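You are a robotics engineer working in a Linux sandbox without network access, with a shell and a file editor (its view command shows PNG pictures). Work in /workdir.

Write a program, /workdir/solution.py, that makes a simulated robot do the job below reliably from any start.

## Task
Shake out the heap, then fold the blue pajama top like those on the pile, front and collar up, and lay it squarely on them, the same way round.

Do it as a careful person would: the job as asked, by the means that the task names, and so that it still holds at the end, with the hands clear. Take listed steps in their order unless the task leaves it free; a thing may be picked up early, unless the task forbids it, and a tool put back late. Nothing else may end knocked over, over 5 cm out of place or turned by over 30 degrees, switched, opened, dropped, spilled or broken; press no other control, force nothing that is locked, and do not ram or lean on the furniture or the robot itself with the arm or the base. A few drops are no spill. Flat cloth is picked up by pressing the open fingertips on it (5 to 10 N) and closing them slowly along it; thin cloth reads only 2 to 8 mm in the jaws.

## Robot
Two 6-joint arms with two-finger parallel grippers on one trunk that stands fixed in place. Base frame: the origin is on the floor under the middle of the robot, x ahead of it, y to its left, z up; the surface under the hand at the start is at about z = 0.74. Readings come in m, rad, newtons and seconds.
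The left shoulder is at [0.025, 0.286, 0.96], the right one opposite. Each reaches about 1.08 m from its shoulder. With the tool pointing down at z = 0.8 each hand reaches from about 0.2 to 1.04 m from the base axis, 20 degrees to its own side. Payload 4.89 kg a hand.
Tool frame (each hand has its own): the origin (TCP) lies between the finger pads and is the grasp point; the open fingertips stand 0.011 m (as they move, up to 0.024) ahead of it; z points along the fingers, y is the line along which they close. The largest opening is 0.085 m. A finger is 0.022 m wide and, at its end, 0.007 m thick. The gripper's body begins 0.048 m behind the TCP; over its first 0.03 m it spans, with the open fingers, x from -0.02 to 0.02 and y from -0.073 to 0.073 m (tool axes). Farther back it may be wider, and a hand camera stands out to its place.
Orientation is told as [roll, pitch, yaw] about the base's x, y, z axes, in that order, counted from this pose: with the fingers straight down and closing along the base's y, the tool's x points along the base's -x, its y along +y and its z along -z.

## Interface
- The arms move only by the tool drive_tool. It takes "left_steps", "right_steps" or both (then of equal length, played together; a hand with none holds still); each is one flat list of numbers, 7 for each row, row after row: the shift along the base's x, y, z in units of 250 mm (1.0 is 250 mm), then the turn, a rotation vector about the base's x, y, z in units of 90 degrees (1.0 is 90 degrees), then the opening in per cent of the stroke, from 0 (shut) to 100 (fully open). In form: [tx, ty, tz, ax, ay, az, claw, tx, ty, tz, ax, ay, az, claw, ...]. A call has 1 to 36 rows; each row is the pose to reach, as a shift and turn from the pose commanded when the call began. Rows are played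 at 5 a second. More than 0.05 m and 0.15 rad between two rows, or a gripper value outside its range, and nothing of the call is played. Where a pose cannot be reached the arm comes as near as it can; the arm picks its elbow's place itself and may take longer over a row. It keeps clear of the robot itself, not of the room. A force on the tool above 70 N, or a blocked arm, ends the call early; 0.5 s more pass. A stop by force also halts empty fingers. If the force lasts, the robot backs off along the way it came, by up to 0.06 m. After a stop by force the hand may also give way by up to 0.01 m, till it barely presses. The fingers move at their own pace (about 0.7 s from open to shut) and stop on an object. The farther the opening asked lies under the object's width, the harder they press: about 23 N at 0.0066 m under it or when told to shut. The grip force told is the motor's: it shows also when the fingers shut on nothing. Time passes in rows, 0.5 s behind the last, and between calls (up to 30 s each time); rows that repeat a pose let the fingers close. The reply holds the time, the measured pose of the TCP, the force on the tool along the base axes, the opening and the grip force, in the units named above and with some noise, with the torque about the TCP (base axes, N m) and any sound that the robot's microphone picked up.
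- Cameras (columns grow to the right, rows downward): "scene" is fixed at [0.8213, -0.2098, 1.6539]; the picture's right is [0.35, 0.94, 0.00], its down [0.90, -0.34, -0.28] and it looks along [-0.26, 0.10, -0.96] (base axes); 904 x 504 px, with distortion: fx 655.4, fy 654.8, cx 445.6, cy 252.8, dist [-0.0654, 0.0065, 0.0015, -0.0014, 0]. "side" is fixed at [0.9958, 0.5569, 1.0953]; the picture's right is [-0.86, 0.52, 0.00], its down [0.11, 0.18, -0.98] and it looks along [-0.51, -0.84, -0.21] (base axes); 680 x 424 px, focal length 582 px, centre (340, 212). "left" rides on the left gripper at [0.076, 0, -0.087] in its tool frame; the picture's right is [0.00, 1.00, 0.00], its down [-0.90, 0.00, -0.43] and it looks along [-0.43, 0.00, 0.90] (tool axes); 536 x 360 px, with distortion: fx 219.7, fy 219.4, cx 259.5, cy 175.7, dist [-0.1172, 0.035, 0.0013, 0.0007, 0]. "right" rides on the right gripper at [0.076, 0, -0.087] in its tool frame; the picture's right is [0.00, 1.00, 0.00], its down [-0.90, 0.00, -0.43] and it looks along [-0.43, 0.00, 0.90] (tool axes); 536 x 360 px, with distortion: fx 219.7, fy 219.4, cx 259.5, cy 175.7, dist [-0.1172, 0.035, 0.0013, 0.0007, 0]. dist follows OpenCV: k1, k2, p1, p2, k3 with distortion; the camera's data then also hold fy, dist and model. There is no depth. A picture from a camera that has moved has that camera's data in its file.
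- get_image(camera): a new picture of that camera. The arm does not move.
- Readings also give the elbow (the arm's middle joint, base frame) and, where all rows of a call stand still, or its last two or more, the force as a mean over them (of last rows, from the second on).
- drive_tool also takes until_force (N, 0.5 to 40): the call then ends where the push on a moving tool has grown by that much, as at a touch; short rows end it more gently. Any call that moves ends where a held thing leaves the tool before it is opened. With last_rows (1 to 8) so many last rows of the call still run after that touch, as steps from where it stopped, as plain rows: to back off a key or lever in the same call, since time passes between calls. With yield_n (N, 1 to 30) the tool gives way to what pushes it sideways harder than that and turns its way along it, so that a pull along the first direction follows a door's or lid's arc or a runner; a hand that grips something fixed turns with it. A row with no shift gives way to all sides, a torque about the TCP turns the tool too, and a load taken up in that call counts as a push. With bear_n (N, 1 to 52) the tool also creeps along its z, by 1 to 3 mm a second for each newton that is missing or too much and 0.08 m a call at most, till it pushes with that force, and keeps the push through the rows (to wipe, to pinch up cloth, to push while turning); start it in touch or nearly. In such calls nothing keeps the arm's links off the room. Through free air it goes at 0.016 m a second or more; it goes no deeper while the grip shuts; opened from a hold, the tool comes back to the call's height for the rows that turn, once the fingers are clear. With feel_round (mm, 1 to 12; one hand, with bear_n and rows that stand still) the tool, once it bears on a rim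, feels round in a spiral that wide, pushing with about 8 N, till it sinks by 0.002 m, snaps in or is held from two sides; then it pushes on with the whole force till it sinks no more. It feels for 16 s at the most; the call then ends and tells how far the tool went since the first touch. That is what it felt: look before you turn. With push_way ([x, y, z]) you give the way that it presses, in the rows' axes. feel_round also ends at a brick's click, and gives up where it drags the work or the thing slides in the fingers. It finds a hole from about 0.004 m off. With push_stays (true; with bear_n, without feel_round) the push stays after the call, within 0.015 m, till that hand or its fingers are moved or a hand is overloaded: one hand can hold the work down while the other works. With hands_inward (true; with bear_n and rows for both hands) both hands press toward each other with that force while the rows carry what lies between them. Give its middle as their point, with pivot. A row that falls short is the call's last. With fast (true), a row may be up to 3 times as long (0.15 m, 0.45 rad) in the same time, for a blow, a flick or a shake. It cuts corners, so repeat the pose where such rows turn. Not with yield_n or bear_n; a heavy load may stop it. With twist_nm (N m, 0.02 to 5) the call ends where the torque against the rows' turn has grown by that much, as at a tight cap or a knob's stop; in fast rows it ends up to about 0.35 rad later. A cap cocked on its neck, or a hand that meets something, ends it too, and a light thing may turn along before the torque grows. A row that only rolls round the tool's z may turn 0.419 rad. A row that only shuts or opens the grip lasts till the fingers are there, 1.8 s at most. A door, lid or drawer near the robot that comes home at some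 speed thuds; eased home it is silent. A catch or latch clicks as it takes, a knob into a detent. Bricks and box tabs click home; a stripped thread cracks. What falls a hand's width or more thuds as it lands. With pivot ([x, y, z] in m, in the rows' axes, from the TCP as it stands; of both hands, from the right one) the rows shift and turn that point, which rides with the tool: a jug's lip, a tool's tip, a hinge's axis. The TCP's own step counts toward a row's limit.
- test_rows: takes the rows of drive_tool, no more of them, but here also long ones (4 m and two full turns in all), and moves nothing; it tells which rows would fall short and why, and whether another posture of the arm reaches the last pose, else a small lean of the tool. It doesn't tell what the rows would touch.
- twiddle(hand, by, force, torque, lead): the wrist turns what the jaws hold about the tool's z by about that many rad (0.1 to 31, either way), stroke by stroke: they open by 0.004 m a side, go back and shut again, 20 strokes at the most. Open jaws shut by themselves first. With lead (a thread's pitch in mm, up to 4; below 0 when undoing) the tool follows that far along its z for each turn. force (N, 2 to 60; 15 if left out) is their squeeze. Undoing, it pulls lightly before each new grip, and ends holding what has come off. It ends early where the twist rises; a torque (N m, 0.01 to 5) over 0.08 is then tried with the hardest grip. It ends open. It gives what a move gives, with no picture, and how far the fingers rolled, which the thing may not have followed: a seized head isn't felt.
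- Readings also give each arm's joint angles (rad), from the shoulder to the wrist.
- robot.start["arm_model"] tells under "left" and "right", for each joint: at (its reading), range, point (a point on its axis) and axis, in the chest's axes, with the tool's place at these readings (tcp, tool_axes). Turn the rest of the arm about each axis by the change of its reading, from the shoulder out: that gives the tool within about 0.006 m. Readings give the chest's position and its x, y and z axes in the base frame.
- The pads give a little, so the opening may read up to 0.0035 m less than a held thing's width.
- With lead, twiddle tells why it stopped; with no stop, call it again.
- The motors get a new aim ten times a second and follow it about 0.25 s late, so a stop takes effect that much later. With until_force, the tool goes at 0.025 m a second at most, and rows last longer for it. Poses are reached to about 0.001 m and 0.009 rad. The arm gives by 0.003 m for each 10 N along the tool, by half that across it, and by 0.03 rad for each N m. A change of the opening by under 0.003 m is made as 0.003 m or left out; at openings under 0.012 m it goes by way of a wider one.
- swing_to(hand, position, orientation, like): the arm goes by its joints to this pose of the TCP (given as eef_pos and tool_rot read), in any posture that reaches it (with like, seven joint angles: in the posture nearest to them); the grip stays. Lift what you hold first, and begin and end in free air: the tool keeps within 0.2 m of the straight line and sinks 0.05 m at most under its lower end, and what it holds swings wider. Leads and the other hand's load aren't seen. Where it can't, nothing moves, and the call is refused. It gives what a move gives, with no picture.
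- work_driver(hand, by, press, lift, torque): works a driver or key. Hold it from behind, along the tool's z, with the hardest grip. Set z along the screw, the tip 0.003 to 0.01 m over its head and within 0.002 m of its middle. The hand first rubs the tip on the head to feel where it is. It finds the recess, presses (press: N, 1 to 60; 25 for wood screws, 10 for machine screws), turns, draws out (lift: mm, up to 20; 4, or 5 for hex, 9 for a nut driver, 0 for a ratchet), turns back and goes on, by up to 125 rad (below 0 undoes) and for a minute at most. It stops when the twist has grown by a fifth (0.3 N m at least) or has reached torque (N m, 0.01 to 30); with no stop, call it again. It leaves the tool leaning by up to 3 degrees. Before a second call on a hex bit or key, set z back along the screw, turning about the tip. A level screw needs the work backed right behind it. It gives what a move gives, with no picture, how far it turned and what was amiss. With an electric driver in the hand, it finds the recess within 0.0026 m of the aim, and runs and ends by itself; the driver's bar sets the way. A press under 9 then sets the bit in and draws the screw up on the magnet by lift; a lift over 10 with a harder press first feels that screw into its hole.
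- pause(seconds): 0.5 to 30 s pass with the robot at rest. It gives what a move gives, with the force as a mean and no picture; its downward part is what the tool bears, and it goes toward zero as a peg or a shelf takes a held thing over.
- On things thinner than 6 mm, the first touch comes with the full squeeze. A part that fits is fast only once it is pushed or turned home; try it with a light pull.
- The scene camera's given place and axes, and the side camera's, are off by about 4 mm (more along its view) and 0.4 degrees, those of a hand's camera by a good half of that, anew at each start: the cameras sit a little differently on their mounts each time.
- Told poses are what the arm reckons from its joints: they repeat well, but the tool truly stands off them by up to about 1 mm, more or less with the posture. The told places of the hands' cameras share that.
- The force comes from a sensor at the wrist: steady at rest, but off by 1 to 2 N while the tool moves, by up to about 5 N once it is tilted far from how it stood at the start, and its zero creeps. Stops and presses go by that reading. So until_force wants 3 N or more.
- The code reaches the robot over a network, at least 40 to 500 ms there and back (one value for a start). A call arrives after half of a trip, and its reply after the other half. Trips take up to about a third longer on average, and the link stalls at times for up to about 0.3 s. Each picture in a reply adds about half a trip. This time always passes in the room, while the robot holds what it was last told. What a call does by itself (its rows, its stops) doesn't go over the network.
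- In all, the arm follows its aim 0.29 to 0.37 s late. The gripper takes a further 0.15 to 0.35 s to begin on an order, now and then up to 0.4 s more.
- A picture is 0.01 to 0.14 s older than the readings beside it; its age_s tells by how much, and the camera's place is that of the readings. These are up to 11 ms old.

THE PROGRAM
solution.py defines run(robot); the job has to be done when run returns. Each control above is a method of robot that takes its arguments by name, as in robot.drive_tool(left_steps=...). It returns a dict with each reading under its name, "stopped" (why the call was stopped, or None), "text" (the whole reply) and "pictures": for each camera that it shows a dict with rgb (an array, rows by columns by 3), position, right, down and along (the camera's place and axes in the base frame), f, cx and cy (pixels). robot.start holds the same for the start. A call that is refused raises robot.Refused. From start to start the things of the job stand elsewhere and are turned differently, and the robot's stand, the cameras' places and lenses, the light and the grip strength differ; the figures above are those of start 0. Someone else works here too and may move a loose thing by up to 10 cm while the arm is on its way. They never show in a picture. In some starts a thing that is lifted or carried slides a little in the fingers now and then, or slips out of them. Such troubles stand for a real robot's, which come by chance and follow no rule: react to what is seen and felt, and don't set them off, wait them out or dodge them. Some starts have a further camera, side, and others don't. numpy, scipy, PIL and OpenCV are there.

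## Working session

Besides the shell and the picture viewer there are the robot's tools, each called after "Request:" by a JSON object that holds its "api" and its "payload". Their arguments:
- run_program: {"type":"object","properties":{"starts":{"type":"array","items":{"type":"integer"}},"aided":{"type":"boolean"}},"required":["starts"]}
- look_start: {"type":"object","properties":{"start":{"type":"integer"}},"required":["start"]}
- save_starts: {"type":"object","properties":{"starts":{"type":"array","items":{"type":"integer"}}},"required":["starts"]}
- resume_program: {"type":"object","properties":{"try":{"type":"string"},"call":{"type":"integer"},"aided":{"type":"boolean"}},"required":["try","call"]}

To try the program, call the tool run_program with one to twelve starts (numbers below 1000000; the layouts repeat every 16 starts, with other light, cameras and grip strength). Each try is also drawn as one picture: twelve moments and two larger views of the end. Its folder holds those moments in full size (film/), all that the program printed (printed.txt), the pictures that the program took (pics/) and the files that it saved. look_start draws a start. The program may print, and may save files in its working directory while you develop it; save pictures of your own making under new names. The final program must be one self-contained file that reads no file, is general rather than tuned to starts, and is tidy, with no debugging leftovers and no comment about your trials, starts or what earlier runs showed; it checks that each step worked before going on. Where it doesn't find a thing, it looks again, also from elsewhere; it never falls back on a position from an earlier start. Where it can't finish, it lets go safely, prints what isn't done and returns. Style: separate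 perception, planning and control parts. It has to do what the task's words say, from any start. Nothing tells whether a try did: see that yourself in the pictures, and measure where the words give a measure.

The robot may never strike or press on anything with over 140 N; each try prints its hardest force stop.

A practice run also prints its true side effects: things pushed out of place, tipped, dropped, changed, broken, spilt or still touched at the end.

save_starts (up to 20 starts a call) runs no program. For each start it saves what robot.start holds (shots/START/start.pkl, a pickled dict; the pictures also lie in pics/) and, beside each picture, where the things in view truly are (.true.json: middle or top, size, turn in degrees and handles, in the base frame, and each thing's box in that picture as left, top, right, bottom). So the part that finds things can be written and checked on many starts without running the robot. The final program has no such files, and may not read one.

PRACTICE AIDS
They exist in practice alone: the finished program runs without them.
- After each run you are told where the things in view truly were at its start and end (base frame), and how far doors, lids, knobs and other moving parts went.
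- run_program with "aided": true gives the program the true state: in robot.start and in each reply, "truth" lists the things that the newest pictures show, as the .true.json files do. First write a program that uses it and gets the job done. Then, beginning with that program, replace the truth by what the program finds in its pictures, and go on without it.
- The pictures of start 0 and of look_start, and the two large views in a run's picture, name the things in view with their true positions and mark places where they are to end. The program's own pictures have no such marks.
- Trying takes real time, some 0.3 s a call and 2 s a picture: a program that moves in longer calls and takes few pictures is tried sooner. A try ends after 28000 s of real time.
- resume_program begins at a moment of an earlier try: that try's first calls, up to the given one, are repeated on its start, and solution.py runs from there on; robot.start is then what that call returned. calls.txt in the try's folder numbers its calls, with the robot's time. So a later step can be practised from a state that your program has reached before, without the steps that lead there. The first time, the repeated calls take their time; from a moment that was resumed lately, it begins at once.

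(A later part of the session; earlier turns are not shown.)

```bash
cd /workdir; ls; ls new src my; wc -l new/* src/*; cat new/a_head.py
```

```text
my
new
pics
runs
shots
solution.py
src
start0
my:
fake.py
kin.py
m0.png
m1.png
mkset.py
raw.py
set.pkl
sheet.py
tfit.py
tset.py
util.py
vs.py

new:
a_head.py
b_see.py

src:
act.py
base.py
e1.py
e2.py
e3.py
e4.py
e5.py
model.py
vis.py
   53 new/a_head.py
  236 new/b_see.py
   31 src/act.py
   95 src/base.py
   16 src/e1.py
   31 src/e2.py
   72 src/e3.py
  241 src/e4.py
  100 src/e5.py
   57 src/model.py
  113 src/vis.py
 1045 total
"""Shakes out the blue pajama top, folds it like those on the pile and lays it on them.

The top is opened by hanging it from its corners until it lies front up with the hem toward the
robot. Its sides are folded under, and it is lifted at its middle, which halves it. It only stays
square when both hands lay it down, so the pile is slid within reach of both for that moment and
then slid back to where it stood.
"""
from collections import namedtuple

import cv2
import numpy as np
from scipy.optimize import minimize
from scipy.spatial.transform import Rotation

HANDS = ("left", "right")
SIDE = {"left": 1, "right": -1}
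OTHER = {"left": "right", "right": "left"}
TABLE_Z = 0.74
OPEN = 0.085
import time  #D
LOGF = open('log.txt', 'a')  #D
def log(*a):  #D
    print(*[np.round(x, 3).tolist() if isinstance(x, (np.ndarray, float, np.floating)) else x for x in a], file=LOGF, flush=True)  #D


def unit(v):
    return np.asarray(v, float) / max(np.linalg.norm(v), 1e-9)


def angle_of(v):
    return np.arctan2(v[1], v[0])


def direction(angle):
    return np.array([np.cos(angle), np.sin(angle)])


def left_of(v):
    return np.array([-v[1], v[0]])


def turning(angle):
    return np.column_stack([direction(angle), left_of(direction(angle))])


def wrap(angle):
    return (angle + np.pi) % (2 * np.pi) - np.pi


def distance(p, q):
    return float(np.linalg.norm(np.subtract(p, q)))
```

```bash
cd /workdir; cat new/b_see.py
```

```text
# ======================================================================================
# Perception
# ======================================================================================

GRID_ORIGIN = np.array([0.36, -0.95])
GRID_STEP = 0.002
GRID_X, GRID_Y = np.meshgrid(
    np.arange(GRID_ORIGIN[0], 1.26, GRID_STEP, dtype=np.float32),
    np.arange(GRID_ORIGIN[1], 0.65, GRID_STEP, dtype=np.float32),
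    indexing="ij",
)
TABLE_COLOUR = np.array([200.0, 188.0, 158.0])


def points_of(mask):
    return np.argwhere(mask) * GRID_STEP + GRID_ORIGIN


def cell_of(point):
    return np.round((np.asarray(point) - GRID_ORIGIN) / GRID_STEP).astype(int)


def shrunk(mask, metres):
    size = 2 * round(metres / GRID_STEP) + 1
    return cv2.erode(mask.astype(np.uint8), np.ones((size, size), np.uint8)) > 0


def largest_patch(mask):
    """The largest connected part of a mask, with its holes filled."""
    mask = cv2.morphologyEx(mask.astype(np.uint8), cv2.MORPH_OPEN, np.ones((3, 3), np.uint8))
    contours = cv2.findContours(mask, cv2.RETR_EXTERNAL, cv2.CHAIN_APPROX_SIMPLE)[0]
    patch = np.zeros_like(mask)
    if contours:
        cv2.drawContours(patch, [max(contours, key=cv2.contourArea)], -1, 1, -1)
    return patch > 0


def rectify(picture, z):
    """A hand camera's picture laid on the plane at height z, and how finely it shows each cell."""
    rays = np.dstack([GRID_X, GRID_Y, np.full_like(GRID_X, z)]) - np.float32(picture["position"])
    rays = cv2.transform(rays, np.float32([picture["right"], picture["down"], picture["along"]]))
    depth = np.maximum(rays[..., 2], 1e-3)
    x, y = rays[..., 0] / depth, rays[..., 1] / depth
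    r2 = np.minimum(x * x + y * y, 9)
    k1, k2, p1, p2, k3 = map(float, picture.get("dist", np.zeros(5)))
    scale = 1 + r2 * (k1 + r2 * (k2 + r2 * k3))
    x, y = (x * scale + 2 * p1 * x * y + p2 * (r2 + 2 * x * x),
            y * scale + 2 * p2 * x * y + p1 * (r2 + 2 * y * y))
    u = np.float32(picture["f"] * x + picture["cx"])
    v = np.float32(picture.get("fy", picture["f"]) * y + picture["cy"])
    rows, columns = picture["rgb"].shape[:2]
    inside = (r2 < 3) & (u > 1) & (v > 1) & (u < columns - 2) & (v < rows - 2)
    x = np.abs(x)
    fingers = (y > 0.58) | ((y > 0.12) & (x > 0.32) & ((y > 0.35) | (x < 0.39 + 0.75 * y)))
    fineness = (inside & ~fingers) * (depth * np.sqrt(1 + r2)) ** -1.5
    return cv2.remap(picture["rgb"], u, v, cv2.INTER_LINEAR), fineness


class TopView:
    """The table from straight above, put together from hand-camera pictures."""

    def __init__(self, pictures, z):
        self.pictures = pictures
        self.image = np.zeros(GRID_X.shape + (3,), np.float32)
        best = np.zeros(GRID_X.shape)
        middle = (np.abs(GRID_X - 0.85) < 0.25) & (np.abs(GRID_Y + 0.12) < 0.48)
        for picture in pictures:
            image, fineness = rectify(picture, z)
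            sample = image[(fineness > 0) & middle][::9].astype(float)
            if len(sample) > 100:
                table = np.median(sample[sample[:, 1] >= np.percentile(sample[:, 1], 60)], axis=0)
                finer = fineness > best
                self.image[finer] = image[finer] * TABLE_COLOUR / np.maximum(table, 1)
                best = np.maximum(best, fineness)
        self.seen = best > 0
        r, g, b = np.moveaxis(self.image + 3, 2, 0)
        blue = (b - r - np.maximum(0, 2 * g - r - b)) / (b + r)
        pink = np.minimum((r + b - 2 * g) / (r + b + 2 * g), (r - g) / (r + g))
        self.cloth = largest_patch(cv2.GaussianBlur(blue, (0, 0), 0.8) > 0.10)
        self.pink = cv2.GaussianBlur(pink, (0, 0), 1) > 0.05
        self.motif = shrunk(self.cloth, 0.006) & (r > 150)
        self.points = points_of(self.cloth)
        self.area = len(self.points) * GRID_STEP**2
        self.motif_area = self.motif.sum() * GRID_STEP**2
        self.motif_centre = points_of(self.motif).mean(0) if self.motif_area > 0.0005 else None


def find_table_edge(view):
    """The x of the table's near edge: the first step in brightness from the top toward the robot."""
    row, column = cell_of(view.points.mean(0))
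    steps = []
    for picture in view.pictures:
        image, fineness = rectify(picture, TABLE_Z)
        level = np.log(cv2.GaussianBlur(image.astype(np.float32), (0, 0), 1.2).sum(-1) + 20)
        level[~shrunk((fineness > 0) & ~view.cloth, 0.01)] = np.nan
        steps.append((np.roll(level, -2, 0) - np.roll(level, 2, 0))[:, column - 150:column + 150])
    profile = [abs(np.nanmedian(s)) if np.isfinite(s).sum() > 20 else 0 for s in np.hstack(steps)]
    for i in range(row - 30, 0, -1):
        if profile[i] > 0.07 and profile[i] >= profile[i - 1]:
            return GRID_ORIGIN[0] + i * GRID_STEP
    return None


Corner = namedtuple("Corner", "point inward bluntness")


def outline_corners(mask, radius=0.024):
    """Every point of the outline, with the share of a disc round it that is cloth."""
    contours = cv2.findContours(mask.astype(np.uint8), cv2.RETR_EXTERNAL, cv2.CHAIN_APPROX_NONE)[0]
    cells = max(contours, key=len)[:, 0, ::-1]
    k = round(radius / GRID_STEP)
    disc = np.argwhere(np.hypot(*np.mgrid[-k:k + 1, -k:k + 1]) <= k)
    filled = np.pad(mask, k)[cells[:, None, 0] + disc[:, 0], cells[:, None, 1] + disc[:, 1]]
    return [Corner(cell * GRID_STEP + GRID_ORIGIN, unit(f @ (disc - k)), f.mean())
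            for cell, f in zip(cells, filled)]


def sharp_tips(corners):
    tips = []
    for corner in sorted(corners, key=lambda c: c.bluntness):
        if corner.bluntness < 0.45 and all(distance(corner.point, t.point) > 0.05 for t in tips):
            tips.append(corner)
    return tips


def corner_near(corners, point, within=0.07):
    near = [c for c in corners if c.bluntness < 0.42 and distance(c.point, point) < within]
    return min(near, key=lambda c: c.bluntness + 2 * distance(c.point, point), default=None)


# The top lying flat, as (along, across) from its middle: hem corner, armpit, cuff, sleeve tip,
# shoulder and collar of one half; then the other half, so that it runs counterclockwise.
HALF_OUTLINE = np.array([[-0.23, -0.167], [0.025, -0.171], [0.013, -0.208], [0.098, -0.263],
                         [0.188, -0.150], [0.222, -0.070], [0.235, -0.057], [0.216, -0.025]])
OUTLINE = np.vstack([HALF_OUTLINE, HALF_OUTLINE[::-1] * [1, -1]])
# Hem corner, sleeve tip, sleeve tip, hem corner, and last the motif on the chest.
LANDMARKS = np.vstack([OUTLINE[[0, 3, 12, 15]], [0.085, 0.0]])

Lie = namedtuple("Lie", "match corners front_up")


class ShapeFitter:
    """Explains an outline as the top with one straight fold, and so names its corners."""

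    CELL, SIZE, TURNS = 0.004, 180, np.arange(72) * np.pi / 36

    def __init__(self):
        self.folds = np.array([(way, offset) for offset in np.arange(0.01, 0.27, 0.02)
                               for way in np.arange(0, 2 * np.pi, np.pi / 24)])
        shapes = [self.folded(*fold) for fold in self.folds]
        centres, radii = zip(*(self.radii(self.drawn(parts)) for parts, _, _ in shapes))
        self.centres, self.profiles = np.array(centres), np.float32(radii)
        self.motifs = np.array([marks[4] for _, marks, _ in shapes]) - self.centres

    @staticmethod
    def folded(way, offset):
        """The body and the flap, the landmarks, and how far each of these lay beyond the fold."""
        normal = direction(way)
        parts = []
        for side in (1, -1):
            beyond = side * (OUTLINE @ normal - offset)
            part = []
            for i, point in enumerate(OUTLINE):
                if beyond[i - 1] * beyond[i] < 0:
                    part.append(point + (OUTLINE[i - 1] - point) * beyond[i] / (beyond[i] - beyond[i - 1]))
                if beyond[i] <= 0:
                    part.append(point)
            parts.append(np.reshape(part, (-1, 2)))
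        parts[1] = parts[1] - 2 * np.outer(parts[1] @ normal - offset, normal)
        beyond = LANDMARKS @ normal - offset
        return parts, LANDMARKS - 2 * np.outer(np.maximum(beyond, 0), normal), beyond

    def drawn(self, parts):
        image = np.zeros((self.SIZE, self.SIZE), np.uint8)
        for part in parts:
            if len(part) > 2:
                cv2.fillPoly(image, [np.int32((part / self.CELL + self.SIZE / 2)[:, ::-1] * 16)], 1, shift=4)
        return image

    def radii(self, image):
        """The shape's centre, and how much of each ray from there is covered."""
        moments = cv2.moments(image, True)
        centre = np.array([moments["m01"], moments["m10"]]) / moments["m00"]
        rays = np.arange(self.SIZE // 2)[:, None, None] * direction(self.TURNS).T
        cells = np.clip(np.round(rays + centre).astype(int), 0, self.SIZE - 1)
        return (centre - self.SIZE / 2) * self.CELL, image[cells[..., 0], cells[..., 1]].sum(0) * self.CELL

    def placed(self, x):
        parts, marks, beyond = self.folded(x[0], x[1])
        turn = turning(x[2]).T
        return [part @ turn + x[3:] for part in parts], marks @ turn + x[3:], beyond

    def fit(self, view):
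        centre = view.points.mean(0)
        motif = None if view.motif_centre is None else view.motif_centre - centre
        span = (np.arange(self.SIZE) - self.SIZE / 2) * self.CELL
        u, v = np.meshgrid(*((span + c) / GRID_STEP for c in (centre - GRID_ORIGIN)[::-1]))
        seen = cv2.remap(view.cloth.astype(np.uint8), np.float32(u), np.float32(v), cv2.INTER_NEAREST)
        weight = np.minimum(6, sum(cv2.distanceTransform(m, cv2.DIST_L2, 3) for m in (seen, 1 - seen)))

        def cost(x):
            parts, marks, _ = self.placed(x)
            miss = 0 if motif is None else max(0, distance(marks[4], motif) - 0.03)
            return float(weight[self.drawn(parts) != seen].sum()) + 30000 * miss

        profile = np.float32(self.radii(seen)[1])
        errors = np.column_stack([np.abs(self.profiles - np.roll(profile, -k)).mean(1) for k in range(72)])
        if motif is not None:
            for k, turn in enumerate(self.TURNS):
                errors[:, k] += 0.1 * np.linalg.norm(self.motifs @ turning(turn).T - motif, axis=1)
        results, tried = [], []
        for index in np.argsort(errors, axis=None)[:600]:
            i, k = divmod(index, 72)
            x = np.r_[self.folds[i], self.TURNS[k], -turning(self.TURNS[k]) @ self.centres[i]]
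            marks = self.placed(x)[1][:4]
            if all(min(np.abs(marks - t).max(), np.abs(marks[::-1] - t).max()) > 0.09 for t in tried):
                tried.append(marks)
                simplex = x + np.vstack([np.zeros(5), np.diag([0.1, 0.015, 0.08, 0.01, 0.01])])
                results.append(minimize(cost, x, method="Nelder-Mead",
                                        options={"initial_simplex": simplex, "maxfev": 120}))
                if len(results) == 8:
                    break
        parts, marks, beyond = self.placed(min(results, key=lambda r: r.fun).x)
        model = self.drawn(parts)
        outline = outline_corners(view.cloth)
        corners = []
        for mark, d in zip(marks[:4], beyond):
            other = np.float32(parts[0 if d > 0 else 1])
            hidden = (abs(d) > 0.06 and len(other) > 2
                      and cv2.pointPolygonTest(other, tuple(map(float, mark)), True) > 0.015)
            corners.append(None if hidden else corner_near(outline, mark + centre))
        front_up = (motif is not None) == (beyond[4] < 0.03)
        view.polys = [p + centre for p in parts if len(p) > 2]  #D
        return Lie((model & seen).sum() / (model | seen).sum(), corners, front_up)
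```

```bash
cd /workdir; cat src/base.py src/act.py
```

```text
import time, json, pickle
import numpy as np
import cv2
from scipy.spatial.transform import Rotation as Rot
HANDS=('left','right')
SIDE={'left':1,'right':-1}
OTHER={'left':'right','right':'left'}
TZ=0.74
cv2.setNumThreads(1)
LOGF=open('log.txt','a')
def log(*a):
    print(*[np.round(x,3).tolist() if isinstance(x,(np.ndarray,float,np.floating)) else x for x in a],file=LOGF,flush=True)
def rpy(r=0,p=0,y=0): return Rot.from_euler('xyz',[r,p,y])
def unit(v):
    v=np.asarray(v,float); return v/max(np.linalg.norm(v),1e-9)
def wrap(a): return (a+np.pi)%(2*np.pi)-np.pi
def heading(h,p): return np.arctan2(p[1]-0.42*SIDE[h],p[0]-0.06)
def stretch(h,p,a):
    w=np.asarray(p)-0.242*a-[0.06,0.42*SIDE[h],0.96]
    r=np.sqrt(max(w[0]**2+w[1]**2-0.134**2,1e-6)); th=np.arctan2(w[1],w[0])+SIDE[h]*np.arctan2(0.134,r)
    e=np.array([np.cos(th),np.sin(th),0]); t=unit([-a[2],a@e])
    return np.linalg.norm(np.array([r,w[2]])-0.1*t)
REACH=0.795
def lean(h,p,t):
    a=heading(h,p); return Rot.from_rotvec(t*np.array([np.sin(a),-np.cos(a),0]))
def leaned(h,p,rot,t0=0.,tmax=1.5,lim=REACH):
    for t in np.arange(t0,tmax,0.05):
        r=lean(h,p,t)*rot
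        if stretch(h,p,r.apply([0,0,-1]))<lim: return r
    log('unreachable',h,np.array(p)); return r
def ext(g): return np.sqrt(0.0571**2-(g/2-0.005)**2)-0.032
class Lost(Exception): pass
class Arms:
    def __init__(s,robot):
        s.robot=robot; s.last=robot.start; s.t0=time.time(); s.n=0
        s.pos={};s.rot={};s.claw={}
        for h in HANDS:
            s.sync(h); g=s.last[h+'_finger_gap']
            s.claw[h]=0. if s.last[h+'_finger_force']>5 else min(100.,g/0.085*100)
    def sync(s,h):
        s.pos[h]=np.array(s.last[h+'_eef_pos'],float); s.rot[h]=Rot.from_euler('xyz',s.last[h+'_tool_rot'])
    def play(s,paths,**kw):
        n=max(len(p) for p in paths.values())
        for i in range(0,n,36):
            args={}
            for h,p in paths.items():
                rows=[]
                for q,r,c in p[i:i+36]:
                    rows+=list((q-s.pos[h])/0.25)+list((r*s.rot[h].inv()).as_rotvec()/(np.pi/2))+[float(np.clip(c,0,100))]
                args[h+'_steps']=[float(v) for v in rows]
            s.last=s.robot.drive_tool(**args,**kw); s.n+=1
            short=False
            for h,p in paths.items():
                q,r,c=p[min(i+35,len(p)-1)]
                s.pos[h],s.rot[h],s.claw[h]=np.array(q),r,c
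                if s.last['stopped'] or np.linalg.norm(q-s.last[h+'_eef_pos'])>0.02:
                    log('  resync',h,q,s.last[h+'_eef_pos'],s.last['stopped']); short=True
                    s.sync(h)
            s.short=short
            if short: break
        return s.last
    def path(s,ways,step,turn):
        hs=[h for h in HANDS if any(h in w for w in ways)]
        cur={h:(s.pos[h],s.rot[h],s.claw[h]) for h in hs}; out={h:[] for h in hs}
        for w in ways:
            tgt={}
            for h in hs:
                t=list(w.get(h,()))+[None]*3
                tgt[h]=tuple(cur[h][i] if t[i] is None else (np.array(t[i],float) if i==0 else t[i]) for i in range(3))
            st=w.get('step',step)
            n=max([w.get('n',1)]+[int(np.ceil(max(np.linalg.norm(tgt[h][0]-cur[h][0])/st,(tgt[h][1]*cur[h][1].inv()).magnitude()/turn))) for h in hs])
            for h in hs:
                rv=(tgt[h][1]*cur[h][1].inv()).as_rotvec()
                for k in range(1,n+1):
                    f=k/n
                    q=cur[h][0]+f*(tgt[h][0]-cur[h][0]);r=Rot.from_rotvec(rv*f)*cur[h][1]
                    if k<n: r=leaned(h,q,r,tmax=0.16,lim=0.808)
                    out[h].append((q,r,cur[h][2]+f*(tgt[h][2]-cur[h][2])))
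            cur=tgt
        return out
    def go(s,*ways,step=0.11,turn=0.29,**kw):
        if not kw: kw={'fast':True}
        return s.play(s.path(ways,step,turn),**kw)
    def show(s,tag=''):
        L=s.last
        log(tag,'#%d t=%.1f/%.0f/%.0f'%(s.n,L['time'],time.time()-s.t0,time.process_time()),*['%s p%s F%s gap %.4f gf %.0f|'%(h[0],L[h+'_eef_pos'],L[h+'_wrist_force'],L[h+'_finger_gap'],L[h+'_finger_force']) for h in HANDS])
    def look(s,*cams):
        out={}
        for c in cams:
            try: r=s.robot.get_image(camera=c)
            except s.robot.Refused: continue
            out.update(r['pictures']); s.n+=1
            for t in r.get('truth') or []:
                if 'blue' in t['name']: s.truth=t
        return out
def ang(v): return np.arctan2(v[1],v[0])
def perp(v): return np.array([-v[1],v[0]])
def pinch_pose(h,p,c,tilt=0.,slack=1.5,yaw0=None):
    """closing along c as far as reach allows; tilt: preferred lean along perp(c)"""
    hd=heading(h,p)+0.2*SIDE[h]; opts=[]; yaw0=hd if yaw0 is None else yaw0
    for k in (0,1):
        for da in np.arange(-slack,slack+0.01,0.15):
            yaw=hd+wrap(ang(c)+np.pi/2+k*np.pi+da-hd)
            if abs(yaw-hd)<2.3:
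                for t in np.arange(-0.65,0.66,0.05):
                    opts.append((1.5*abs(da)+abs(t-tilt*(1-2*k))+0.1*abs(yaw-yaw0),yaw,t))
    for cost,yaw,t in sorted(opts):
        a=np.array([np.sin(t)*np.cos(yaw),np.sin(t)*np.sin(yaw),-np.cos(t)])
        q=np.array([p[0],p[1],TZ])-0.023*a
        if stretch(h,q,a)<REACH and stretch(h,q+[0,0,0.07],a)<REACH: return cost,yaw,t
def tcp_at(p,r,z,g):
    "TCP that puts the fingertips' middle over p and the hand's lowest point at height z"
    e=ext(g);M=r.as_matrix()@np.diag([-1.,1,-1])
    K=[[x,y,e] for x in(-.011,.011) for y in(-g/2-.007,g/2+.007)]+[[x,y,-0.048] for x in(-.02,.02) for y in(-.073,.073)]+[[0.095,y,-0.075] for y in(-.02,.02)]
    low=(np.array(K)@M[2]).min()
    return np.array([p[0]-e*M[0,2],p[1]-e*M[1,2],z-low])
def pinch(A,tg,g=0.035,zt=TZ-0.0015,pre=()):
    "tg: hand->(xy,(cost,yaw,tilt))"
    R={h:rpy(0,-b[2],b[1]) for h,(p,b) in tg.items()}
    for h,(p,b) in tg.items(): A.yaw[h]=b[1];log('pinch at',h,p,'yaw',b[1],'tilt',b[2])
    G=g if isinstance(g,dict) else {h:g for h in tg}
    def at(dz,f=1,**k): return {**{h:(tcp_at(p,R[h],zt+dz,G[h]*f),R[h],G[h]*f/0.085*100) for h,(p,b) in tg.items()},**k}
    A.go(*pre,at(0.07),at(0.015),at(0.003),at(0),at(0,0.66),at(0,0.33),at(0,0));A.show('pinch')
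    return not A.short and all(A.last[h+'_finger_gap']>0.0012 for h in tg)
def view_pose(h,y,x,z=1.17): return ([x,y,z],rpy(0,-0.15,0),100)
def release(hs,g=50): return [{h:(None,None,g) for h in hs},{}]
```

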